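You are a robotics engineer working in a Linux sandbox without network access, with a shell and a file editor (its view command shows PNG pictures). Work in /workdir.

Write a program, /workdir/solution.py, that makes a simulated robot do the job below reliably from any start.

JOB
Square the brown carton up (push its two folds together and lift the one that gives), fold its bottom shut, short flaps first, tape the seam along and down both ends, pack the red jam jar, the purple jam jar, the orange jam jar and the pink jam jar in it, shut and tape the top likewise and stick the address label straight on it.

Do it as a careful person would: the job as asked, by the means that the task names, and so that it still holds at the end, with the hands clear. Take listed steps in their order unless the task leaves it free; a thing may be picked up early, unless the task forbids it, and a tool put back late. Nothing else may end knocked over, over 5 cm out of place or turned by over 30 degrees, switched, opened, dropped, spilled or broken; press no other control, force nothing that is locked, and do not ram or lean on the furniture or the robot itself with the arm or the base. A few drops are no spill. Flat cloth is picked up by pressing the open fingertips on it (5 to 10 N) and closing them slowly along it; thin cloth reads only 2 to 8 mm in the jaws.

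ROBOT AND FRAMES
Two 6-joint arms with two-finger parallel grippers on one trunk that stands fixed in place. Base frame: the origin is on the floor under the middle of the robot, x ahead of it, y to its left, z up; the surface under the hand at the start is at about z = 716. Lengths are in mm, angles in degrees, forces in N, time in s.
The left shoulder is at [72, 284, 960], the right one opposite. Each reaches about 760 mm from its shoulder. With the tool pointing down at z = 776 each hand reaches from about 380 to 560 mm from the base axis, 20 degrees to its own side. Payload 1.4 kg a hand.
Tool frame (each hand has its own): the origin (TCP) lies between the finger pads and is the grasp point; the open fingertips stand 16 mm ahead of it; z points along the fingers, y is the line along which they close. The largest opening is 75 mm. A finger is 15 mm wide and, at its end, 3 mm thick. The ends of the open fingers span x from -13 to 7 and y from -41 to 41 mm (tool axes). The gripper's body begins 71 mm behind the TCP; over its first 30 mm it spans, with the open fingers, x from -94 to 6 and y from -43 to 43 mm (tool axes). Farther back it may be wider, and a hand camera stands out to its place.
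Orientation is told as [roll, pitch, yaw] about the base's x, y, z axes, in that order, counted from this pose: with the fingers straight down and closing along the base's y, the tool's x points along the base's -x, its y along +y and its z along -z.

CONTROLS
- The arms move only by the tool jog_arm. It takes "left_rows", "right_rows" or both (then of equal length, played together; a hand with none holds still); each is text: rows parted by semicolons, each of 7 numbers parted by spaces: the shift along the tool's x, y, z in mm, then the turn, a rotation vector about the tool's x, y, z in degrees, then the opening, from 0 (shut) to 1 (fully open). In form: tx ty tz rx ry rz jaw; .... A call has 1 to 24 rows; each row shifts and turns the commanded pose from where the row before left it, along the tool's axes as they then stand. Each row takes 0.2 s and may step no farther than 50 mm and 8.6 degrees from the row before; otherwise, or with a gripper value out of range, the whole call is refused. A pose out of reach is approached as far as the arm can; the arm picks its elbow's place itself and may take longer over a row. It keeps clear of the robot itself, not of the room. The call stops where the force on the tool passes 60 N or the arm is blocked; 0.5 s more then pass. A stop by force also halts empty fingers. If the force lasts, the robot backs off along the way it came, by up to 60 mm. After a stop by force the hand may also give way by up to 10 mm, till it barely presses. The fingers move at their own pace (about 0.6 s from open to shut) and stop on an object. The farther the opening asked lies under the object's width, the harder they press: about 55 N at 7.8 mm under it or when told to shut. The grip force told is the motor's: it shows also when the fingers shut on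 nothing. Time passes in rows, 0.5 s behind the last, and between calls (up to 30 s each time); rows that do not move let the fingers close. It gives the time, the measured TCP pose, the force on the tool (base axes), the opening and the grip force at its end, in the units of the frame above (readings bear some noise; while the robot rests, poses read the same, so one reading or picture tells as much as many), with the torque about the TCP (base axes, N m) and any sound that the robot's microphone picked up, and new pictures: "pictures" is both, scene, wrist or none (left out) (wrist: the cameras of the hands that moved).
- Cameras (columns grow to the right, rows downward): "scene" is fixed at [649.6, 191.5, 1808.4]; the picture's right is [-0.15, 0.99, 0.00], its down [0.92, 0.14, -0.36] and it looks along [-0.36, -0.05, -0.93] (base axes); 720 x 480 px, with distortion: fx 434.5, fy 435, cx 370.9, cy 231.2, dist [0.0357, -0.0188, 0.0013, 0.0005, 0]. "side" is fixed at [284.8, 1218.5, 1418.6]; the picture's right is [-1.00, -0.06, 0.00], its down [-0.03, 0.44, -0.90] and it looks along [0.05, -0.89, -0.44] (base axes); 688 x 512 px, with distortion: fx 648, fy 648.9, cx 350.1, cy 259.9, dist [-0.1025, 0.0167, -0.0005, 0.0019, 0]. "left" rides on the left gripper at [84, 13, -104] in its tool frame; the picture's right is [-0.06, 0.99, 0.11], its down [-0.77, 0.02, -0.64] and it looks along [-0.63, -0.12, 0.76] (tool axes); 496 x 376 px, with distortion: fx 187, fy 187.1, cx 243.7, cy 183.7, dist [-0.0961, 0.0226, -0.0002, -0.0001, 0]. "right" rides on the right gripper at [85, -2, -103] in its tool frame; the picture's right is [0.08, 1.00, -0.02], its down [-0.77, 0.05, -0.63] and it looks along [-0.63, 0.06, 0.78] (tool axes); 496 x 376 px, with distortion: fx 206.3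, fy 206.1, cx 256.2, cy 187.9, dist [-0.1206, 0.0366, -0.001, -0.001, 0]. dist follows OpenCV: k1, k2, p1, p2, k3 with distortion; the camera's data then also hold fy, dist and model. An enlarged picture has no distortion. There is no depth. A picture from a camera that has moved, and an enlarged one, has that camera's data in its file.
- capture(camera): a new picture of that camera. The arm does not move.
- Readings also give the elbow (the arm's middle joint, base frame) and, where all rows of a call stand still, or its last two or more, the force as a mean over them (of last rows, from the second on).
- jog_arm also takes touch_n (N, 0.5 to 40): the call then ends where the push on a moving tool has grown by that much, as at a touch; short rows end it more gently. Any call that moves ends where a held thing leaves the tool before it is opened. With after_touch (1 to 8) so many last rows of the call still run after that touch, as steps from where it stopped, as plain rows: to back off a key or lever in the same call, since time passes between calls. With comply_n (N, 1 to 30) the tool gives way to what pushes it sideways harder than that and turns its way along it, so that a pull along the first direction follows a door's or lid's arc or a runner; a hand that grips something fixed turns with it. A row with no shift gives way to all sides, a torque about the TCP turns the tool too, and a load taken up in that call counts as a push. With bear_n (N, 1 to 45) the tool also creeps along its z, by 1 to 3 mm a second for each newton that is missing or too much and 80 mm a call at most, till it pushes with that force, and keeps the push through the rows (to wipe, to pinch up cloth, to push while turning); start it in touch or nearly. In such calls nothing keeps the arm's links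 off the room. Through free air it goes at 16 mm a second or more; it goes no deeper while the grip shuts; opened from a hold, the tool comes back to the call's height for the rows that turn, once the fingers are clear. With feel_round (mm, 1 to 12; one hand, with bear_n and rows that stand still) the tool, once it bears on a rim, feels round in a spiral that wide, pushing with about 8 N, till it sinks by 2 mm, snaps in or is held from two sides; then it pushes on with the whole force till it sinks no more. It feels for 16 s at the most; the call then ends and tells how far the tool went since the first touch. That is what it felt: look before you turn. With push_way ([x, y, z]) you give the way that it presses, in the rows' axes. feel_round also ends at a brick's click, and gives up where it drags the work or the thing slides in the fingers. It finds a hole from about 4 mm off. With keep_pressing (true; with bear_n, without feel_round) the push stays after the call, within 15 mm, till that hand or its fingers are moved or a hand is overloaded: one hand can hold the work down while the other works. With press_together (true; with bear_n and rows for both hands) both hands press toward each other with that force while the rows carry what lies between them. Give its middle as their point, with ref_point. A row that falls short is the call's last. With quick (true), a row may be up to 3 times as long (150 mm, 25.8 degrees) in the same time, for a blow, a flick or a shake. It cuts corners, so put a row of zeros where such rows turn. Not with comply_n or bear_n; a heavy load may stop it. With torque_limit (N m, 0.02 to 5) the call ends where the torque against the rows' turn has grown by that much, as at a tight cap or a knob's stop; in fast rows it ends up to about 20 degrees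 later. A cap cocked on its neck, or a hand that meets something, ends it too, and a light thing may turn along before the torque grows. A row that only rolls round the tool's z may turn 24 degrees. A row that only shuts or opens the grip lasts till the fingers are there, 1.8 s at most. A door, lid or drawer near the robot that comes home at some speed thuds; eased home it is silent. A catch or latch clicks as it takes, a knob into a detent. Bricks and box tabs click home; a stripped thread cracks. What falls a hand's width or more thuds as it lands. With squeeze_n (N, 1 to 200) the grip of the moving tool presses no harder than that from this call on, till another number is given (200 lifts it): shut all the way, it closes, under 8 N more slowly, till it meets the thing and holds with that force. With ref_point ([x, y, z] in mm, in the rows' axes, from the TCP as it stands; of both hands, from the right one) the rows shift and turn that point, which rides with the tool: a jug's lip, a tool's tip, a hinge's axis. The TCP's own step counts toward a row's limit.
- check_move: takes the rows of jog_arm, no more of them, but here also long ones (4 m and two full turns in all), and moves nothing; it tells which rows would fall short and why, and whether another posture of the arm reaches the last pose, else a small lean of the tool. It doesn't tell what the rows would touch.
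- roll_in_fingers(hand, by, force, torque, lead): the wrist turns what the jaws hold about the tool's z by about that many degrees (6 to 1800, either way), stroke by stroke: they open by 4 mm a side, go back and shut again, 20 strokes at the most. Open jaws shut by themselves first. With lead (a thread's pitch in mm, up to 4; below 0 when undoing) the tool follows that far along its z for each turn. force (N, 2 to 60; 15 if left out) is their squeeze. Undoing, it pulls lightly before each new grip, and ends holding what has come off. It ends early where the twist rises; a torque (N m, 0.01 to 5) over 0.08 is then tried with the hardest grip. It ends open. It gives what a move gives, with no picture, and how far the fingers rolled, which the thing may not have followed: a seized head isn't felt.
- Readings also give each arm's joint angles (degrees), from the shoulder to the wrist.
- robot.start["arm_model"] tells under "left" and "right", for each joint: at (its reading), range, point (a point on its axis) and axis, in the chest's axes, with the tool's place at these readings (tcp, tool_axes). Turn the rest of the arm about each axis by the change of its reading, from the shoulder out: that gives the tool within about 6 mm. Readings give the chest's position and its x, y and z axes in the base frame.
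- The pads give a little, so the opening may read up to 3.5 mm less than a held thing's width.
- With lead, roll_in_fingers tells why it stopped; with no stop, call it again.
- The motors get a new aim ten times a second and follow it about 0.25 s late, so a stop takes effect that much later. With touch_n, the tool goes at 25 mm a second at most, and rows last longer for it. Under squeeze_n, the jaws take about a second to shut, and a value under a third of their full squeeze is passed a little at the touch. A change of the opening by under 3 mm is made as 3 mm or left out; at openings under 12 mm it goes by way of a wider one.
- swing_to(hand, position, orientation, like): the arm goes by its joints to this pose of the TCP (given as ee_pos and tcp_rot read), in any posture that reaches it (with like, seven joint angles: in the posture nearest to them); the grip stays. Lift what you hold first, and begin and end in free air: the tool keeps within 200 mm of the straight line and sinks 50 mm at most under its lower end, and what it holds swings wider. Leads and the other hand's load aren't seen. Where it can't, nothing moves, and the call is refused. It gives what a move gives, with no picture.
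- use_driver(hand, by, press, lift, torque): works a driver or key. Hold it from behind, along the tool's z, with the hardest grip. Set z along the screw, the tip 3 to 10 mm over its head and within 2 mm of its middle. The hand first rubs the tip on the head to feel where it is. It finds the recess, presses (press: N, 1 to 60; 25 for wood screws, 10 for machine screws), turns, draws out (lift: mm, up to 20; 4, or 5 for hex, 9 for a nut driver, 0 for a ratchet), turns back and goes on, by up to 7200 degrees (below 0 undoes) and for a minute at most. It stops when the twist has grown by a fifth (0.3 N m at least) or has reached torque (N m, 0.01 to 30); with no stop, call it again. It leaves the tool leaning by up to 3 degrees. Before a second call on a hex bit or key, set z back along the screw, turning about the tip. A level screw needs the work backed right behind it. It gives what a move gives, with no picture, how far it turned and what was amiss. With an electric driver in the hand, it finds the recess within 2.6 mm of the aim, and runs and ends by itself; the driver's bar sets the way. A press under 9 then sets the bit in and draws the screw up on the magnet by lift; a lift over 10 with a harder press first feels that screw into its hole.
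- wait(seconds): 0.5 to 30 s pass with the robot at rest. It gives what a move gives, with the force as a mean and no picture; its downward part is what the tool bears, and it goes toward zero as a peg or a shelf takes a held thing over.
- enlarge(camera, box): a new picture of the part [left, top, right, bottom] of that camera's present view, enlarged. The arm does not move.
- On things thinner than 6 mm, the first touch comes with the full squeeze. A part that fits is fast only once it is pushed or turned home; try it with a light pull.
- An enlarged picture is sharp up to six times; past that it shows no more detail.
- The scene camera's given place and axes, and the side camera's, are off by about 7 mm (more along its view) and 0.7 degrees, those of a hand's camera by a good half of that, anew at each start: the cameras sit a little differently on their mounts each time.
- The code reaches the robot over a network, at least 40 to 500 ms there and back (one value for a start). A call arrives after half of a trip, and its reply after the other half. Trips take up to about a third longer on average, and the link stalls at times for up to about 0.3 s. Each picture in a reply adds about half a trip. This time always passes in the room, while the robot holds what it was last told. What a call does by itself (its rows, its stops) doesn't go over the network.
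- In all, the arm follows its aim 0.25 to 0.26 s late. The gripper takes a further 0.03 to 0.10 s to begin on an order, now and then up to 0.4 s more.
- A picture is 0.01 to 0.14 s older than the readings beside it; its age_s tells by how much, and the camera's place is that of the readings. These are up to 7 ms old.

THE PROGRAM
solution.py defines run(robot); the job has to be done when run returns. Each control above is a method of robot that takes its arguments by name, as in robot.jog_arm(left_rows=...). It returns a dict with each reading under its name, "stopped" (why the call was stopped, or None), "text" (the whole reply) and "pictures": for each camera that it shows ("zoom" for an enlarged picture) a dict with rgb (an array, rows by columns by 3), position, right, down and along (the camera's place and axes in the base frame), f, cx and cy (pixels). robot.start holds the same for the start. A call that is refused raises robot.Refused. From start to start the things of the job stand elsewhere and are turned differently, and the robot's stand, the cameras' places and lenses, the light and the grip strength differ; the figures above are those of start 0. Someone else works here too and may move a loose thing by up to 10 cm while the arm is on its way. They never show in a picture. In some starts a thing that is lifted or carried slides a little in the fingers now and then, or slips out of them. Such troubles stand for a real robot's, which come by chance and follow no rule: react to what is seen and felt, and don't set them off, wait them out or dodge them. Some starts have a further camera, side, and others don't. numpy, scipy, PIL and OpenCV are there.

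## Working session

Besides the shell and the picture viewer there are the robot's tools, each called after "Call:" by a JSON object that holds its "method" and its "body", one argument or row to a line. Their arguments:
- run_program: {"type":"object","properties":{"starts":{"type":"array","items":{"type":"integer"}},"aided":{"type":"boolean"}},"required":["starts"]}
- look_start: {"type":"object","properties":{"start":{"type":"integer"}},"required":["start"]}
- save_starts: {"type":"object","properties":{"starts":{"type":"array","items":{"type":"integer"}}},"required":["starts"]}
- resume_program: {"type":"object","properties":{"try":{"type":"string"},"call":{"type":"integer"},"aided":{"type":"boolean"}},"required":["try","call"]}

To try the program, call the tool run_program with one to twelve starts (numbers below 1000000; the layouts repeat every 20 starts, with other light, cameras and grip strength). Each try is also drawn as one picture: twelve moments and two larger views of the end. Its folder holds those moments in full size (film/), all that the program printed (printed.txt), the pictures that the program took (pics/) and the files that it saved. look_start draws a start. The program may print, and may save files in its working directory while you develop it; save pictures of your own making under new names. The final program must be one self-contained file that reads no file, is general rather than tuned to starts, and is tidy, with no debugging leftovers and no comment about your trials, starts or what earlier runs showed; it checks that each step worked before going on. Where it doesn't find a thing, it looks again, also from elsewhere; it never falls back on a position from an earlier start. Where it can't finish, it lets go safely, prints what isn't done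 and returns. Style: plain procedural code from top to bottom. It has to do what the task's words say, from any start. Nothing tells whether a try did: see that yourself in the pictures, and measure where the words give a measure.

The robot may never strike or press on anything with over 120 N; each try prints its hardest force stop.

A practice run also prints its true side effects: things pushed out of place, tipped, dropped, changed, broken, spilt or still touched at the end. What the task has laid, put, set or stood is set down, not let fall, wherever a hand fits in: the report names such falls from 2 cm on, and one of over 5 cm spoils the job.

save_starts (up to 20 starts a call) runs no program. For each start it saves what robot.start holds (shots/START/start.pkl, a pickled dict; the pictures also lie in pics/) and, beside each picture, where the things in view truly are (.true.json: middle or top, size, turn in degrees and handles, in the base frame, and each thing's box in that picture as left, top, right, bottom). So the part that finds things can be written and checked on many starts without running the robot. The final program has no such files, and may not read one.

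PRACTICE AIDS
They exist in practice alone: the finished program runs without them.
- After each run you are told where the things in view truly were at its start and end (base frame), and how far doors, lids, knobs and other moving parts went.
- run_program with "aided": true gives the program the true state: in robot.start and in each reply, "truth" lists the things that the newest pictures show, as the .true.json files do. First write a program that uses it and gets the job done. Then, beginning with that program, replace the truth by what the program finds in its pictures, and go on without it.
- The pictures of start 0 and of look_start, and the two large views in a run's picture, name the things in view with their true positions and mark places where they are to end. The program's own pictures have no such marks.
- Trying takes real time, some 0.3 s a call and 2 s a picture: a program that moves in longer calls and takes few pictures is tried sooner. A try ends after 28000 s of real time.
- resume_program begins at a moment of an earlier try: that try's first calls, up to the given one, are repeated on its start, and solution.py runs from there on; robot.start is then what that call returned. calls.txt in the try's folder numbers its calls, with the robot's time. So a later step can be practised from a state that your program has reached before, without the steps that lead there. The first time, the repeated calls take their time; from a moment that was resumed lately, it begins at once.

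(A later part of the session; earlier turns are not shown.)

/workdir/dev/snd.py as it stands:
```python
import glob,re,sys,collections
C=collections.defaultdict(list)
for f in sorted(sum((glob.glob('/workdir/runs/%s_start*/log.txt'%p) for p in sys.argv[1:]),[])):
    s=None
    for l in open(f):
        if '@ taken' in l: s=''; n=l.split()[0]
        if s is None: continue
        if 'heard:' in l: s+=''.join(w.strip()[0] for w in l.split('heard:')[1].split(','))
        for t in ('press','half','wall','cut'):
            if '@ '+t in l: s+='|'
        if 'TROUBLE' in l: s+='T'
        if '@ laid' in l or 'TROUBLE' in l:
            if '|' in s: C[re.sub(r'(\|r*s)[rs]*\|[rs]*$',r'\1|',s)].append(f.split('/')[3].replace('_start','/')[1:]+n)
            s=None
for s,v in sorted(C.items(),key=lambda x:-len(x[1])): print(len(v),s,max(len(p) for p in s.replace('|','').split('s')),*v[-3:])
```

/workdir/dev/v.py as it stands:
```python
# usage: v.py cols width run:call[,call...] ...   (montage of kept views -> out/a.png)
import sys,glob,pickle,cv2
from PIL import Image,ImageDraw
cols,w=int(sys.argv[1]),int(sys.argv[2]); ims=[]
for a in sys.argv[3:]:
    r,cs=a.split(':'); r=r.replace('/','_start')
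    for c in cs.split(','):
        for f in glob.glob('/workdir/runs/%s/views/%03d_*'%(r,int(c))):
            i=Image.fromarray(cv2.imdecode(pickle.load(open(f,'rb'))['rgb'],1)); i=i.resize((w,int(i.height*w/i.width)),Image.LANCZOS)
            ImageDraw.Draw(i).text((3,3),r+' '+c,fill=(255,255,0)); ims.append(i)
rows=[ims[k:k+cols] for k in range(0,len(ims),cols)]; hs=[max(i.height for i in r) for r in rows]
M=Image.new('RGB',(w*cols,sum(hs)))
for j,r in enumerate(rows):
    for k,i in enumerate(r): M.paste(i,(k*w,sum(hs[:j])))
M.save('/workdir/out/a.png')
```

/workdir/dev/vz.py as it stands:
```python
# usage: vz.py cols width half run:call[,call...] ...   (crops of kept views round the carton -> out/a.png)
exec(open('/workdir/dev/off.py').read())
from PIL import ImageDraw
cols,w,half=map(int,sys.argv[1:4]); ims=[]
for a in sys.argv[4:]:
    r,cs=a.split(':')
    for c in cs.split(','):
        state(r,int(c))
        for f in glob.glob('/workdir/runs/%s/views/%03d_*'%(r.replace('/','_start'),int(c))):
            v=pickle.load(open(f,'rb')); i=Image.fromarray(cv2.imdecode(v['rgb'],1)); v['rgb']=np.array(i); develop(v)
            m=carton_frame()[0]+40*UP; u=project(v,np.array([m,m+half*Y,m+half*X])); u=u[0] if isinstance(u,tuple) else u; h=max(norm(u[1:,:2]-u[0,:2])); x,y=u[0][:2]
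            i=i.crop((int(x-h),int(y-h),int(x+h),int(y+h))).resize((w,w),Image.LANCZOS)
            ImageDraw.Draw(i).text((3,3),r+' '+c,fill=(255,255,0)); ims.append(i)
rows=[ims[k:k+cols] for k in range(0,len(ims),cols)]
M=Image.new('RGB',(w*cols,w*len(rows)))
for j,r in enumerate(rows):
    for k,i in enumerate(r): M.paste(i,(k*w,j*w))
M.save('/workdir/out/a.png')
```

```bash
cd /workdir && dev/f 091 60 2 12 6; dev/f 091 58 1 44 6 | grep -v "@ taken\|@ laid\|] gun"; python3 dev/snd.py 091
```

```text
[299] see 3 (365,71,841) y39 sk91 (90,90,90,90) (0.76,0.76)
[301] flat (4,2,2)
[303] see 2 (366,69,841) y39 sk90 (90,90,90,90) (0.74,0.74)
[307] fold 88 F4.0 lag 3 (83,90,90,90) at (-3,-8,-1) l(2,35,59) r(-2,-25,52) F(-1,-4,-4) F(1,2,-15)
[310] see 1 (367,64,841) y39 sk90 (90,90,90,90) (1.00)
[315] @ held (368,62,840) y39 sk90 (90,90,89,90) L(363,65,246) F(-1,2,2) g0 R(433,26,174) F(0,1,-16) g0
[316] see 1 (368,64,841) y39 sk90 (90,90,90,90) (0.98)
[324] gun (502.0,360.7,70.4) 0.89 0.91 0.13
[331] gun (502.0,360.7,70.4) 0.89 0.91 0.12
[337] @ taken gun (499,361,779) y71 t1 in hand (0,2,0)
[338] >> heard: thud
[338] >> stopped in row 16 (left hand): the held thing left the tool; the commanded pose is now the measured one
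[338] TROUBLE stopped in row 16 (left hand): the held thing left the tool; the commanded pose is now the measured one tape_seam:1906 reach:1143 swing:
[341] >> right(row 5: joint 4 at its end (1 is at the shoulder); short by 15.0 mm and 2.0 degrees)
[342] >> right(row 1: joint 4, 5 at its end (1 is at the shoulder); short by 12.0 mm and 1.0 degrees)
[349] see 3 (366,71,841) y38 sk91 (90,90,90,90) (0.86,0.81)
[352] see 3 (365,71,841) y38 sk91 (90,90,90,90) (0.84,0.78,0.81,0.86,0.75)
[355] see 3 (365,71,841) y38 sk91 (90,90,90,90) (0.84,0.72,0.83,0.84,0.66)
[358] see 3 (365,71,841) y38 sk91 (90,90,90,90) (0.85,0.72,0.85,0.78,0.72)
[179] fold 90 F4.4 lag 1 (0,91,-38,94) at (3,2,-2) l(46,10,53) r(-78,-16,49) F(-1,0,-4) F(-1,0,-4)
[180] see 1 (382,26,839) y31 sk90 (-1,89,-35,90) (0.84)
[180] off -8
[182] see 1 (383,25,839) y30 sk90 (0,89,-35,90) (0.84)
[182] off -4
[184] @ short (384,26,837) y30 sk89 (0,94,-38,95) L(420,-29,172) F(0,0,-6) g75 R(325,-114,271) F(0,0,1) g41
[186] see 2 (382,26,839) y30 sk89 (0,88,-36,90) (0.88)
[195] @ bent (383,27,837) y30 sk89 (0,95,6,95) L(419,-29,171) F(0,0,-6) g75 R(345,-135,242) F(-1,-1,1) g38
[200] fold 66 F6.8 lag -1 (0,101,65,100) at (2,3,-2) r(-2,-36,74) l(2,9,42) F(0,2,-7) F(-1,0,-5)
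[204] @ out (382,29,837) y30 sk89 (0,90,90,90) L(362,64,290) F(0,0,0) g0 R(437,-66,178) F(0,2,-12) g0
[204] flat (-1,4,0)
[206] see 2 (380,26,839) y32 sk89 (-1,90,90,90) (0.82)
[211] fold 24 F6.5 lag 3 (24,90,90,90) at (1,2,-2) l(-4,58,101) r(-3,-30,56) F(0,-6,-4) F(2,6,-15)
[213] fold 58 F6.8 lag -1 (60,90,90,90) at (1,2,-2) l(-4,35,79) r(-2,-31,56) F(0,-3,-7) F(1,3,-15)
[215] fold 88 F6.5 lag -4 (90,90,90,90) at (2,2,-2) l(-4,27,54) r(-2,-32,56) F(0,-3,-8) F(2,1,-15)
[218] see 1 (382,28,839) y32 sk91 (90,90,90,90) (0.88)
[223] @ held (383,28,837) y30 sk89 (53,90,90,90) L(378,29,246) F(0,0,1) g0 R(450,-20,179) F(0,3,-17) g0
[224] see 1 (381,26,839) y31 sk90 (90,90,90,90) (0.89)
[240] >> heard: rip
[241] @ press gun (-149,-7,150) y-3 t89 carton (-5,1,-2) y-1 in hand (9,3,3) roller (-116,0,10) F (4,-1,-1) R (29,2,54)
[242] >> heard: rip
[244] @ half gun (-59,-6,211) y2 t90 carton (-5,2,-5) y-1 in hand (7,1,2) roller (-47,-2,62) F (1,0,-6) R (29,3,51)
[246] >> heard: snap
[254] see 1 (379,28,839) y33 sk90 (90,90,90,90) (0.69,0.69)
[271] @ press gun (-149,-7,150) y-6 t89 carton (-4,-1,-2) y-2 in hand (9,3,4) roller (-116,0,9) F (4,-1,-1) R (29,-1,54)
[274] @ half gun (-58,-3,212) y0 t90 carton (-4,-1,-5) y-2 in hand (6,1,4) roller (-46,-1,62) F (1,-1,-7) R (29,-1,51)
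[284] see 1 (379,28,839) y32 sk90 (90,90,90,90) (0.75,0.75)
[301] @ press gun (-149,0,147) y-9 t89 carton (-3,-6,-2) y-2 in hand (9,3,4) roller (-115,2,6) F (4,0,0) R (30,-6,54)
[305] @ half gun (-55,1,211) y3 t90 carton (-3,-6,-5) y-2 in hand (7,1,2) roller (-41,-1,62) F (1,1,-6) R (30,-6,51)
[315] see 1 (379,28,839) y32 sk90 (90,90,90,90) (0.74,0.74)
[332] @ press gun (-149,-12,144) y3 t90 carton (-4,6,-2) y-2 in hand (14,3,4) roller (-116,2,8) F (4,-1,-1) R (29,6,54)
[339] @ half gun (-61,-11,211) y9 t92 carton (-4,6,-9) y-2 in hand (11,1,2) roller (-47,-3,62) F (1,-1,-7) R (29,6,48)
[348] TROUBLE the tape did not run from end to end tape_seam:1919
[357] see 3 (380,30,839) y30 sk91 (90,90,90,90) (0.73,0.67,0.74,0.68)
[360] see 3 (379,30,839) y30 sk90 (90,90,90,90) (0.74,0.77,0.69,0.71,0.64,0.74,0.76)
[363] see 3 (379,30,839) y31 sk90 (90,90,90,90) (0.72,0.62,0.64,0.70,0.58,0.73,0.62)
[366] see 3 (379,30,839) y30 sk90 (90,90,90,90) (0.74,0.66,0.73,0.73,0.65,0.74,0.66)
[369] see 3 (379,30,839) y31 sk90 (90,90,90,90) (0.72,0.71,0.72,0.73,0.63,0.73,0.71)
[373] see 3 (379,30,839) y31 sk90 (90,90,90,90) (0.75,0.75)
3 r|rrrr|rrrrrrr|rs| 13 91/46[228] 91/49[519] 91/54[245]
3 r|rrrr|rrrrrrrr|rs| 14 91/48[240] 91/49[234] 91/52[239]
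3 || 0 91/58[266] 91/58[296] 91/58[327]
1 |rrrr|rrrrrr|rs| 11 91/41[245]
1 r|rrr|rrrrrrr|rs| 12 91/47[234]
1 r|rrr|rrrrrrrr|rs| 13 91/47[503]
1 r|rrr|rrrrrr|rs| 11 91/57[229]
1 r|srrrr|rrrrrrr|rs| 12 91/57[647]
1 r|srrrr|rrrrrrrr|rs| 13 91/57[691]
1 r|srrrr|rrrrsr|rs| 8 91/57[732]
1 r|srrrrr|rrrrrr|rs| 12 91/57[772]
1 r|r|s 2 91/58[236]
```

```bash
cd /workdir && grep -h "@ press" runs/091_start{57,47,49}/log.txt | sed 's/  */ /g; s/ g2.*//' | cut -c1-150; dev/l 091 647 57 | head -16 | sed 's/  */ /g' | cut -c1-120; grep -h "^\[3[5-9].\].*see" runs/091_start58/log.txt | sed 's/.*ERR//' | head -3; ls runs/091_start60/views | awk -F_ '$1>=338 && $1<350' | tr '\n' ' '; python3 dev/vz.py 4 380 190 091/58:224,355,356,357; cp out/a.png out/b.png; python3 dev/v.py 1 720 091/60:$(ls runs/091_start60/views | grep scene | tail -1 | cut -d_ -f1); python3 -c "
from PIL import Image
import glob
a=Image.open('out/b.png'); b=Image.open(sorted(glob.glob('runs/091_start60/film/*'))[-1]); b=b.resize((b.width*480//b.height,480)); M=Image.new('RGB',(1520,860)); M.paste(a,(0,0)); M.paste(b,(0,380)); M.paste(Image.open('out/a.png'),(800,380)); M.save('out/a.png')"
```

```text
[235] @ press gun (-150,-1,149) y-1 t90 carton (-7,-1,-1) y-0 in hand (8,6,6) roller (-115,-0,9) F (4,-0,-0) R (21,5,52)
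[654] @ press gun (-150,2,146) y-3 t90 carton (-7,-1,-1) y-0 in hand (11,6,5) roller (-115,2,8) F (4,-1,-1) R (21,6,52)
[697] @ press gun (-148,2,145) y-6 t89 carton (-8,-1,-0) y0 in hand (10,6,6) roller (-116,3,7) F (4,-1,-1) R (24,4,52)
[738] @ press gun (-148,6,146) y-6 t89 carton (-9,-6,-0) y-0 in hand (10,6,4) roller (-116,3,7) F (4,-2,-2) R (23,-2,52)
[778] @ press gun (-149,-6,145) y-7 t89 carton (-7,5,-0) y0 in hand (10,6,3) roller (-116,2,7) F (4,-1,-1) R (25,10,52)
[240] @ press gun (-148,1,150) y-7 t89 carton (-9,1,-3) y0 in hand (8,7,5) roller (-116,3,7) F (4,-1,-1) R (18,6,49)
[508] @ press gun (-147,1,147) y-7 t89 carton (-10,-0,-1) y0 in hand (8,6,5) roller (-115,2,6) F (4,-0,0) R (18,8,51)
[239] @ press gun (-148,1,150) y-1 t90 carton (-8,2,-0) y0 in hand (6,5,7) roller (-116,1,8) F (4,-1,-1) R (20,6,54)
[524] @ press gun (-147,-2,149) y-2 t90 carton (-9,2,-1) y-0 in hand (5,5,5) roller (-115,2,7) F (4,-1,-0) R (19,9,54)
== 57
[647] @ taken gun (576,396,785) y-61 t2 in hand (2,-4,0) g21.9 ['snap']
[651] lag (-3,-3,1)
[652] lag (-2,-3,1)
[653] >> heard: rip
[653] lag (-11,-2,0)
[654] @ press gun (-150,2,146) y-3 t90 carton (-7,-1,-1) y0 in hand (11,6,5) roller (-115,2,8) F (4,-1,-1) R (21,6,52) g
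[655] >> heard: snap, rip, rip
[655] lag (-2,4,-5)
[656] lag (-1,5,-5)
[657] lag (-2,4,-4)
[658] lag (-1,4,-4)
[659] >> heard: rip, rip
[659] lag (2,1,-5)
[660] @ half gun (-60,3,211) y3 t91 carton (-2,-2,-6) y0 in hand (8,2,5) roller (-44,-1,62) F (1,-1,-8) R (25,5,47) g21.
[663] >> heard: rip, rip, rip, rip
 (1,0,2) y-2 t-0 r0 sk0 (-2,nan,nan,-0)(95,3,40,3)
 (1,-0,2) y-2 t-0 r0 sk-0 (-2,nan,nan,-0)(95,3,40,3)
 (0,-0,2) y-2 t-0 r0 sk-0 (-2,nan,nan,-0)(95,3,40,3)
347_scene.pkl 348_left.pkl 349_right.pkl 
```

View /workdir/out/a.png

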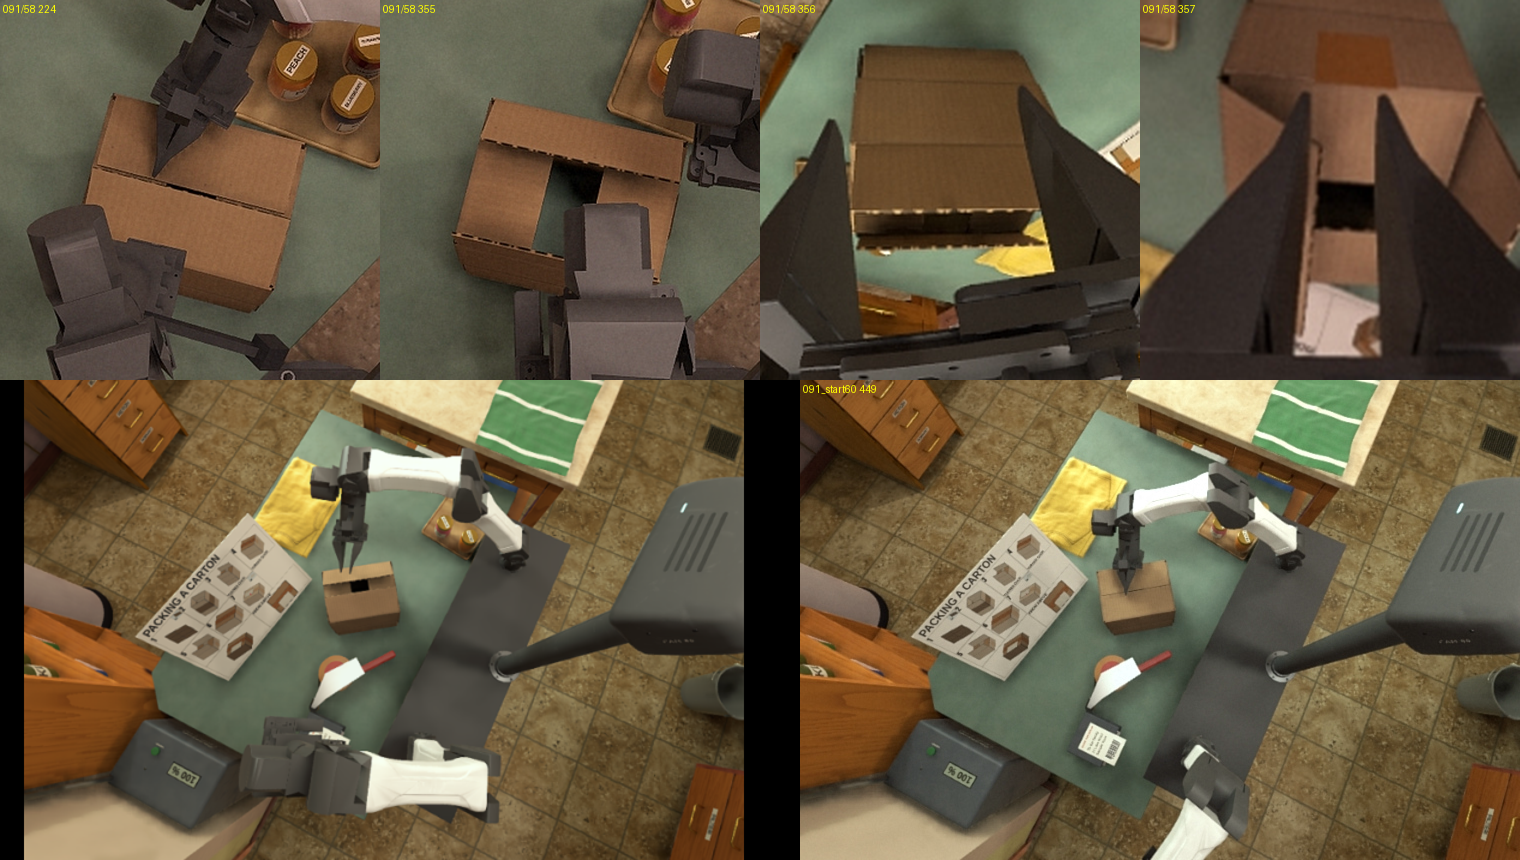

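```bash
cd /workdir && sed -n '1,258p' src/c_vision.py; sed -n '281,318p' src/c_vision.py
```

```text
# ---------------------------------------------------------------- pictures

def look(robot, camera, around=None, reach=250.0):
    """A picture with all that is needed to measure in it; the scene camera can enlarge the part around a point."""
    if around is None:
        picture = robot.capture(camera=camera)["pictures"][camera]
    else:
        whole = S["scene"]
        pixels = project(whole, around + reach * np.vstack([np.eye(3), -np.eye(3)]) @ whole["axes"].T)
        box = np.clip([pixels.min(axis=0), pixels.max(axis=0)], 0, whole["rgb"].shape[1::-1])
        picture = robot.enlarge(camera=camera, box=[int(edge) for edge in box.ravel()])["pictures"]["zoom"]
    view = {"camera": camera, "rgb": picture["rgb"], "middle": vec(picture["cx"], picture["cy"]),
            "focal": vec(picture["f"], picture.get("fy", picture["f"])), "dist": vec(*picture.get("dist", np.zeros(5))),
            "told": (vec(*picture["position"]), np.column_stack([picture[key] for key in ("right", "down", "along")])),
            "arms": {hand: (motor_angles(hand), opening(hand) / 75) for hand in HANDS}}
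    keep_view(view)  #DEV
    return develop(view)


def camera_pose(view):
    """Where a camera truly was, by what is known of the joints' and the mounts' errors."""
    camera, (eye, A) = view["camera"], view["told"]
    eye, A = eye + A @ S["mount"][camera][:3], A @ from_rotvec(S["mount"][camera][3:])
    if camera in HANDS:
        q = view["arms"][camera][0]
        (told, true), (T, R) = forward(camera, np.array([q, q + misread(camera, q)]))
        eye, A = rectified(camera, eye, A)
        eye, A = true + R @ T.T @ (eye - told), R @ T.T @ A
    return eye, A


def develop(view):
    """Adds the camera's true pose, the arms, and the colours as they differ from the table's."""
    view["eye"], view["axes"] = camera_pose(view)
    spheres = np.vstack([balls(hand, q + misread(hand, q), jaw) for hand, (q, jaw) in view["arms"].items()])
    view["balls"] = spheres[norm(spheres[:, :3] - view["eye"]) > spheres[:, 3] + 30]
    light = np.log(cv2.GaussianBlur(view["rgb"].astype(np.float32), (0, 0), 0.8) + 4)
    hues = np.dstack([light[..., 0] - light[..., 1], light[..., 1] - light[..., 2], light.mean(axis=2)])
    view["tint"] = S["tint"].get(view["camera"], vec(-0.07, 0.2, 4.6))
    seen = sample(hues, project(view, table_grid(np.arange(280, 620, 8), np.arange(-400, 500, 8))))
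    seen = seen[np.abs(seen - view["tint"]) @ vec(1, 0.3, 0.1) < (0.1 if view["camera"] in S["tint"] else 0.3)]
    if len(seen) > 300:
        cool = seen[:, 0] - seen[:, 1] / 3
        view["tint"] = np.median(seen[np.abs(cool - np.percentile(cool, 25)) < 0.04], axis=0)
    view["hues"] = hues - view["tint"]
    return view


def table_grid(xs, ys, height=0.0):
    return np.stack(np.meshgrid(xs, ys, [S["table"] + height], indexing="ij"), axis=-1)[:, :, 0]


def project(view, points):
    """The pixels of points; not a number for those behind the camera or far to its side."""
    d = (points - view["eye"]) @ view["axes"]
    depth = np.where(d[..., 2] > 0.38 * norm(d), d[..., 2], np.nan)
    x, y, (k1, k2, p1, p2, k3) = d[..., 0] / depth, d[..., 1] / depth, view["dist"]
    r = x * x + y * y
    g = 1 + r * (k1 + r * (k2 + r * k3))
    bent = np.stack([x * g + 2 * p1 * x * y + p2 * (r + 2 * x * x), y * g + p1 * (r + 2 * y * y) + 2 * p2 * x * y], axis=-1)
    return view["middle"] + view["focal"] * bent


def sample(image, pixels):
    """An image's values at a grid of pixels; not a number outside it."""
    pixels = np.nan_to_num(pixels, nan=-9).astype(np.float32)
    return cv2.remap(image.astype(np.float32, copy=False), pixels[..., 0], pixels[..., 1], cv2.INTER_LINEAR, borderValue=(np.nan,) * 3)


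def hidden(view, points, spare=3.0):
    """Which points an arm hides."""
    rays, middles = points - view["eye"], view["balls"][:, :3] - view["eye"]
    along = unit(rays) @ middles.T
    nearest = np.clip(along, 0, norm(rays)[..., None])
    return (norm(middles) ** 2 - 2 * along * nearest + nearest ** 2 < (view["balls"][:, 3] + spare) ** 2).any(axis=-1)


def in_sight(view, points):
    pixels = project(view, points)
    return ((pixels > 4) & (pixels < vec(*view["rgb"].shape[1::-1]) - 5)).all(axis=-1) & ~hidden(view, points)


# Each colour test is above zero for its colour.

def brown(hues):
    return np.minimum(hues[..., 0] / 0.35, (hues[..., 0] + hues[..., 1]) / 0.58) - 0.5


def card(hues):
    return np.minimum(brown(hues), 0.65 - hues[..., 1])


def green(hues):
    return np.minimum(0.085 - np.abs(hues[..., 0] - hues[..., 1] / 3), 0.3 - np.abs(hues[..., 1])) * 6


def red(hues):
    return np.minimum(hues[..., 0] - 0.55, hues[..., 0] - hues[..., 1] - 0.48)


def yellow(hues):
    return hues[..., 1] - 0.6


def white(hues):
    return np.minimum(hues[..., 2] - 0.22, 0.3 - np.abs(hues[..., 0] + hues[..., 1]))


# ---------------------------------------------------------------- finding things

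CELL = 4.0
MAP_X, MAP_Y = np.arange(60, 900, CELL), np.arange(-720, 760, CELL)


def from_above(view, colour, height=0.0):
    """A map of the table as if all in view lay at one height: 1 for the colour, -1 for others, 0 where it isn't seen."""
    points = table_grid(MAP_X, MAP_Y, height)
    return (np.nan_to_num(np.clip(8 * colour(sample(view["hues"], project(view, points))), -1, 1)) * ~hidden(view, points)).astype(np.float32)


def stamp(shape, yaw, reach):
    """A shape, given as a function of its own x and y, drawn on the map's cells."""
    x, y = np.mgrid[-reach:reach + 1:CELL, -reach:reach + 1:CELL]
    return shape(x * cos(yaw) + y * sin(yaw), y * cos(yaw) - x * sin(yaw)).astype(np.float32)


def oblong(x, y, length, width):
    return 1.0 * ((np.abs(x) < length / 2) & (np.abs(y) < width / 2))


def best_match(seen, shape, yaws, reach):
    """How well a shape of signed weights fits a map at best (1 is perfect), and its x, y and yaw there."""
    found = []
    for yaw in yaws:
        weights = stamp(shape, yaw, reach)
        _, score, _, (j, i) = cv2.minMaxLoc(cv2.filter2D(seen, -1, weights / np.abs(weights).sum(), borderType=cv2.BORDER_CONSTANT))
        found.append((score, MAP_X[i], MAP_Y[j], yaw))
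    score, *place = max(found)
    return score, vec(*place)


def pierced(view, points, slabs):
    """Which rays from the camera through the points meet a slab."""
    middles, A, halves = slabs
    start = np.einsum("sj,sjk->sk", view["eye"] - middles, A)
    way = np.einsum("nj,sjk->nsk", points - view["eye"], A) + 1e-9
    one, two = (-halves - start) / way, (halves - start) / way
    return (np.maximum(np.minimum(one, two).max(axis=2), 0) < np.maximum(one, two).min(axis=2)).any(axis=1)


def covered(view, slabs, spare=4.0):
    """A map of where slabs hide the table."""
    points = table_grid(MAP_X, MAP_Y)
    return pierced(view, points.reshape(-1, 3), (*slabs[:2], slabs[2] + spare)).reshape(points.shape[:2])


def on_slabs(slabs, which, local):
    return slabs[0][which] + np.einsum("njk,nk->nj", slabs[1][which], local)


def outline_marks(view, colour, slabs, reach):
    """Points on the slabs' outline, each with the nearest edge of the image across it: slab, place on it, normal, pixel."""
    rim = [(k, *(side * np.eye(3)[1 - run]), *np.eye(3)[run], t)
           for k, half in enumerate(slabs[2]) for run in (0, 1) for side in (1, -1)
           for t in np.linspace(-half[run], half[run], 3 + int(half[run] / 4.5))[1:-1]]
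    rim = np.array(rim)
    which, out, run = rim[:, 0].astype(int), rim[:, 1:4], rim[:, 4:7]
    local = out * slabs[2][which] + run * rim[:, 7:]
    across = unit(np.cross(np.einsum("nj,njk->nk", on_slabs(slabs, which, local) - view["eye"], slabs[1][which]), run))
    across *= np.sign((across * out).sum(axis=1))[:, None]
    local[:, 2] = np.sign(across[:, 2]) * slabs[2][which, 2]
    points, beside = on_slabs(slabs, which, local), on_slabs(slabs, which, local + across / 4)
    keep = in_sight(view, points) & ~pierced(view, beside, slabs) & ~pierced(view, on_slabs(slabs, which, local + 5 * across), slabs)
    which, local, run, points, beside = which[keep], local[keep], run[keep], points[keep], beside[keep]
    if not keep.any():
        return which, local, np.zeros((0, 2)), np.zeros((0, 2))
    pixels = project(view, points)
    normal = unit(project(view, on_slabs(slabs, which, local + run)) - pixels)[:, ::-1] * (1, -1)
    normal *= 4 * ((project(view, beside) - pixels) * normal).sum(axis=1)[:, None]
    steps = np.linspace(-reach, reach, 41)
    values = colour(sample(view["hues"], pixels[:, None] + steps[:, None] * normal[:, None]))
    before, after = values[:, :-1], values[:, 1:]
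    edges = np.where((before > 0) & (after <= 0), steps[:-1] + before / (before - after + 1e-9) * reach / 20, np.inf)
    edge = edges[np.arange(len(edges)), np.abs(edges).argmin(axis=1)]
    pixels += np.where(np.isfinite(edge), edge, np.nan)[:, None] * normal
    steps = np.linspace(-4, 4, 17)
    for _ in range(2):
        hues = sample(view["hues"], pixels[:, None] + steps[:, None] * unit(normal)[:, None])
        fall = np.maximum(-np.diff(np.clip(colour(hues) + 0.5, 0, 1.3) * np.exp(hues[..., 2])), 1e-4) ** 3
        pixels += (fall @ (steps[1:] - 0.25) / fall.sum(axis=1))[:, None] * unit(normal)
    return which, local, normal, pixels


def misfit(view, slabs, marks):
    """How many millimetres each mark lies outside its edge."""
    which, local, normal, pixels = marks
    return ((project(view, on_slabs(slabs, which, local)) - pixels) * normal).sum(axis=1) / (normal ** 2).sum(axis=1)


def fit(views, colour, model, guess, doubt, reaches):
    """Fits the numbers of a model of slabs to the outline of a colour. Gives them, their covariance and the share of the outline found."""
    numbers, free = guess.astype(float), np.flatnonzero(doubt)
    for reach in reaches:
        marks = [outline_marks(view, colour, model(numbers), reach) for view in views]

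        def misses(trial):
            slabs = model(trial)
            return np.concatenate([misfit(view, slabs, found) for view, found in zip(views, marks)])

        miss = misses(numbers)
        slopes = np.column_stack([misses(numbers + 0.1 * np.eye(len(guess))[k]) - miss for k in free]) / 0.1
        seen = np.isfinite(slopes).all(axis=1)
        miss, slopes, change = miss[seen], slopes[seen], np.zeros(len(free))
        for width in (reach, reach / 2, reach / 3, reach / 4, reach / 4):
            weighted = slopes.T / (1 + ((miss + slopes @ change) / width) ** 2) ** 2 / (2 + reach)
            cover = np.linalg.inv(weighted @ slopes + np.diag(1 / doubt[free] ** 2))
            change = -cover @ (weighted @ miss + (numbers - guess)[free] / doubt[free] ** 2)
        numbers[free] += change
    draw_fit(views, model(numbers), marks)  #DEV
    return numbers, cover, (np.abs(miss + slopes @ change) < 2.5).sum() / max(len(seen), 12)


# ---------------------------------------------------------------- the carton

# The carton's numbers: the middle of its front wall, its turn (yaw, tip, roll), the angle between its walls,
# and the angles of the bottom flaps and the top flaps on the front, right, back and left wall.
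PLACE, YAW, TIP, ROLL, SKEW, BOTTOM, TOP = slice(0, 3), 3, 4, 5, 6, slice(7, 11), slice(11, 15)
CARD = 3.5
HALF_LONG, HALF_SHORT, HALF_HIGH, FLAP = 101.75, 76.75, 48.2, 76.2


def carton_axes(numbers):
    return about(2, numbers[YAW]) @ about(0, numbers[TIP]) @ about(1, numbers[ROLL])


def carton_slabs(numbers):
    """The four walls and eight flaps as middles, axes and half sizes."""
    skew = numbers[SKEW]
    rise, long, short = vec(cos(skew), 0, sin(skew)), 100 + sin(skew) * CARD / 2, 75 + sin(skew) * CARD / 2
    layer = UP * CARD * max(cos(skew), 0) ** 2
    middles = np.array([0 * X, long * X + short * rise, 2 * short * rise + layer, short * rise - long * X + layer])
    A = about(1, -vec(0, skew, 180, 180 + skew))
    widths, hinges = vec(100, 75, 100, 75), HALF_HIGH - vec(0, 3.8, 0, 3.8)
    slabs = [(middles, A, np.column_stack([widths, hinges, np.full(4, CARD / 2)]))]
    for end, angles in ((-1, numbers[BOTTOM]), (1, numbers[TOP])):
        F = A @ about(0, end * angles)
        slabs.append((middles + end * (hinges[:, None] * Y + FLAP / 2 * F[..., 1]), F,
                      np.column_stack([widths - 3, np.full(4, FLAP / 2), np.full(4, CARD / 2)])))
    middles, A, halves = map(np.concatenate, zip(*slabs))
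    return numbers[PLACE] + middles @ carton_axes(numbers).T, carton_axes(numbers) @ A, halves


def upper_face(numbers):
    """The upper face of the flat carton, as slabs without thickness."""
    middles, A, halves = (part[[2, 3, 6, 7, 10, 11]] for part in carton_slabs(numbers))
    return middles + UP * CARD / 2, A, halves * (1, 1, 0.01)
def joined(*parts):
    return tuple(map(np.concatenate, zip(*parts)))


def slab(middle, A, half):
    return middle[None], A[None], vec(*half)[None]


def disc(middle, radius, A=np.eye(3)):
    return np.tile(middle, (8, 1)), A @ about(2, np.arange(0, 180, 22.5)), np.tile(vec(radius, radius / 5, 0.1), (8, 1))


def lying(place, height):
    """The middle and axes of a thing at x, y and yaw on the table."""
    return vec(*place[:2], S["table"] + height), about(2, place[2])


def gun_red(middle, A):
    return joined(slab(middle + A @ HANDLE, A, (66, 11.5, 10)), disc(middle + A @ (HUB + 25 * UP), 36.5, A))


def gun_boxes(place):
    middle, A = lying(place, GUN_HEIGHT)
    return [(middle + A @ at, A, half) for at, half in ((HANDLE, vec(68, 14, 16)), (HUB, vec(52, 52, 33)), (vec(115, -40, 0), vec(40, 32, 28)))]


def find_gun(robot, view):
    def shape(x, y):
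        off = np.hypot(x - HUB[0], y - HUB[1])
        return 1.5 * (off < 36) - 0.5 * (off < 52) + 2 * oblong(x + 91, y + 17, 130, 24) - 0.5 * oblong(x + 91, y + 17, 150, 56)

    score, place = best_match(from_above(view, red, 38), shape, np.arange(-180, 180, 5), 172)
    if score > 0.55:
        near = look(robot, "scene", lying(place, 30)[0], 190) if view["camera"] == "scene" else view
        place, cover, share = fit([near], red, lambda x: gun_red(*lying(x, GUN_HEIGHT)), place, vec(10, 10, 5), (10, 5, 3))
        log("gun", fm(place, 1), "%.2f %.2f %.2f" % (score, share, cover[2, 2]))  #DEV
        return place if share > 0.6 and cover[2, 2] < 1 else None
```

```bash
cd /workdir && sed -n '/^def search/,$p' src/d_survey.py; grep -n "^def " src/d_survey.py src/f_square.py | cut -d: -f3 | tr '\n' ' '; sed -n '/^def see_carton/,/^def [a-z_]*(/p' src/f_square.py
```

```text
def search(robot, name, finder, hand, view=None):
    """What a finder gives: from the picture at hand, else with a hand out of the way, else from that hand's camera."""
    side = 1 if hand == "left" else -1
    for take in (lambda: view or look(robot, "scene"), lambda: overview(robot, [hand]),
                 lambda: look_down(robot, hand, vec(450, 150 * side, 0)), lambda: look_down(robot, hand, vec(450, 450 * side, 0))):
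        found = finder(robot, take())
        if found is not None:
            return found
    raise Trouble("the %s was not found" % name)


def get_to_know_arms(robot):
    """Looks at the flat carton from many postures, which shows the arms' and cameras' errors and the table's height."""
    S["things"] = {"low things": [(vec(500, 0, 700), np.eye(3), vec(500, 900, 130))], "placard": [(vec(900, 0, 700), np.eye(3), vec(320, 900, 320))],
                   "bench": [(vec(300, -900, 700), np.eye(3), vec(600, 440, 200))]}
    grip(robot, 0.0, 0.0)
    for _ in range(3):
        S["carton"] = search(robot, "carton", lambda _, view: find_flat_carton(view), "left", overview(robot))
        middle = S["carton"][PLACE] + 75 * carton_axes(S["carton"])[:, 0]
        views = [look(robot, "scene", middle, 260)]
        angles = np.arange(0, 360, 15)
        rim = np.column_stack([np.clip(250 * cos(angles), -180, 180), np.clip(180 * sin(angles), -130, 130), 0 * angles])
        for pair in zip(*[survey_postures(robot, hand, middle + rim @ carton_axes(S["carton"]).T, (0.55, 1), 480, 12) for hand in HANDS]):
            swing(robot, *[(*forward(hand, q), 0.0) for hand, q in zip(HANDS, pair)])
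            S["reading"] = robot.wait(seconds=0.5)
            views += [look(robot, hand) for hand in HANDS]
        calibrate(views)
        good = calibrate(views)
        tints = {camera: [view["tint"] for view in good if view["camera"] == camera] for camera in S["mount"]}
        if tints["scene"] and min(len(tints[hand]) for hand in HANDS) >= 8:
            S["tint"] = {camera: np.median(seen, axis=0) for camera, seen in tints.items()}
            return
    raise Trouble("the pictures of the carton do not agree")


def find_jars(robot, view, count):
    """The lids of the jars that are still to be packed; their size tells their height."""
    tray = lying(S["tray"], 40)[0]
    near = look(robot, "scene", tray, 210) if view["camera"] == "scene" else view
    height, (middle, A) = 74, carton_frame()
    for _ in range(2):
        lids = [lid for lid in find_lids(near, tray, 210, height) if box_gap(lid[None], middle, A, HALF_BULK) > -35][:count]
        if len(lids) < count:
            return None
        height = TRAY_FLOOR + JAR_SHAPE * np.mean(lids, axis=0)[3]
    return lids


def jar_boxes(lids):
    return [(lid[:3] - UP * 37, about(2, yaw), vec(27, 12, 37)) for lid in lids for yaw in (0, 45, 90, 135)]


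def see_jars(robot, view, count):
    S["tray"] = search(robot, "tray", find_tray, "right", view)
    lids = search(robot, "set of jars", lambda robot, view: find_jars(robot, view, count), "right", view)
    S["things"].update(tray=tray_boxes(S["tray"]), jars=jar_boxes(lids))
    return lids


def take_stock(robot):
    """Finds all things on the table."""
    view = overview(robot)
    S["on table"] = find_table(view)
    S["gun"] = search(robot, "tape gun", find_gun, "left", view)
    S["label"] = search(robot, "label", find_label, "left", view)
    see_jars(robot, view, 4)
    S["things"] = {"gun": gun_boxes(S["gun"]), "feeder": feeder_boxes(S["label"]), "tray": S["things"]["tray"], "jars": S["things"]["jars"]}
    known = covered(view, joined(carton_slabs(S["carton"]), *[slab(*box) for boxes in S["things"].values() for box in boxes]), 10)
    S["things"].update(placard=find_placard(view, known), cloth=find_cloth(view), bench=find_bench())
def survey_postures(robot, hand, points, steepness, distance, count) def sighting(view) def calibrate(views) def overview(robot, hands=HANDS) def watching(hand, point, aside=0.0) def look_down(robot, hand, point) def search(robot, name, finder, hand, view=None) def get_to_know_arms(robot) def find_jars(robot, view, count) def jar_boxes(lids) def see_jars(robot, view, count) def take_stock(robot) def note_carton(numbers) def relocated(view, numbers) def see_carton(robot, doubt, cameras=(), free=HANDS, others=()) def see_lying(robot) def carton_place() def face_holder(force) def flap_lifter(angle, force) def layer_holder(x, force) def fold_pusher(angle) def wall_pusher(angle, force) def squaring_place(places=grid(np.arange(420, 540, 10), np.arange(-90, 240, 10), np.arange(-110, -69, 5))) def drag_flat(robot) def open_folds(robot) def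 set_creases(robot) def square_up(robot) def see_carton(robot, doubt, cameras=(), free=HANDS, others=()):
    """Measures the carton's numbers that are in doubt, starting from the known ones and from other guesses.
    If it is not plain to see, the free hands make way and look as well."""
    def fitted(guess):
        return fit(views, brown, carton_slabs, guess, doubt, (24, 14, 8, 5, 4))

    for enough, angle in ((0.55, 0), (0.42, 12), (0.42, 0)):
        middle = carton_slabs(S["carton"])[0].mean(axis=0)
        views = [look(robot, "scene", middle, 300)] + [look(robot, camera) for camera in cameras]
        fits = [fitted(guess) for guess in (S["carton"], *others)]
        if max(share for *_, share in fits) < 0.8:
            fits += [fitted(fitted(relocated(views[0], guess))[0]) for guess in (S["carton"], *others[:1])]
        numbers, cover, share = max(fits, key=lambda found: found[2] + 0.05 * (found is fits[0]))
        tell_carton(views, numbers, doubt, cover, [f[2] for f in fits])  #DEV
        if share > enough and cover[0, 0] + cover[1, 1] < 16:
            return note_carton(numbers)
        cameras = free
        swing(robot, **{hand: watching(hand, middle, angle if hand == "left" else -angle) for hand in free})
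    raise Trouble("the carton was not found")


def see_lying(robot):
```

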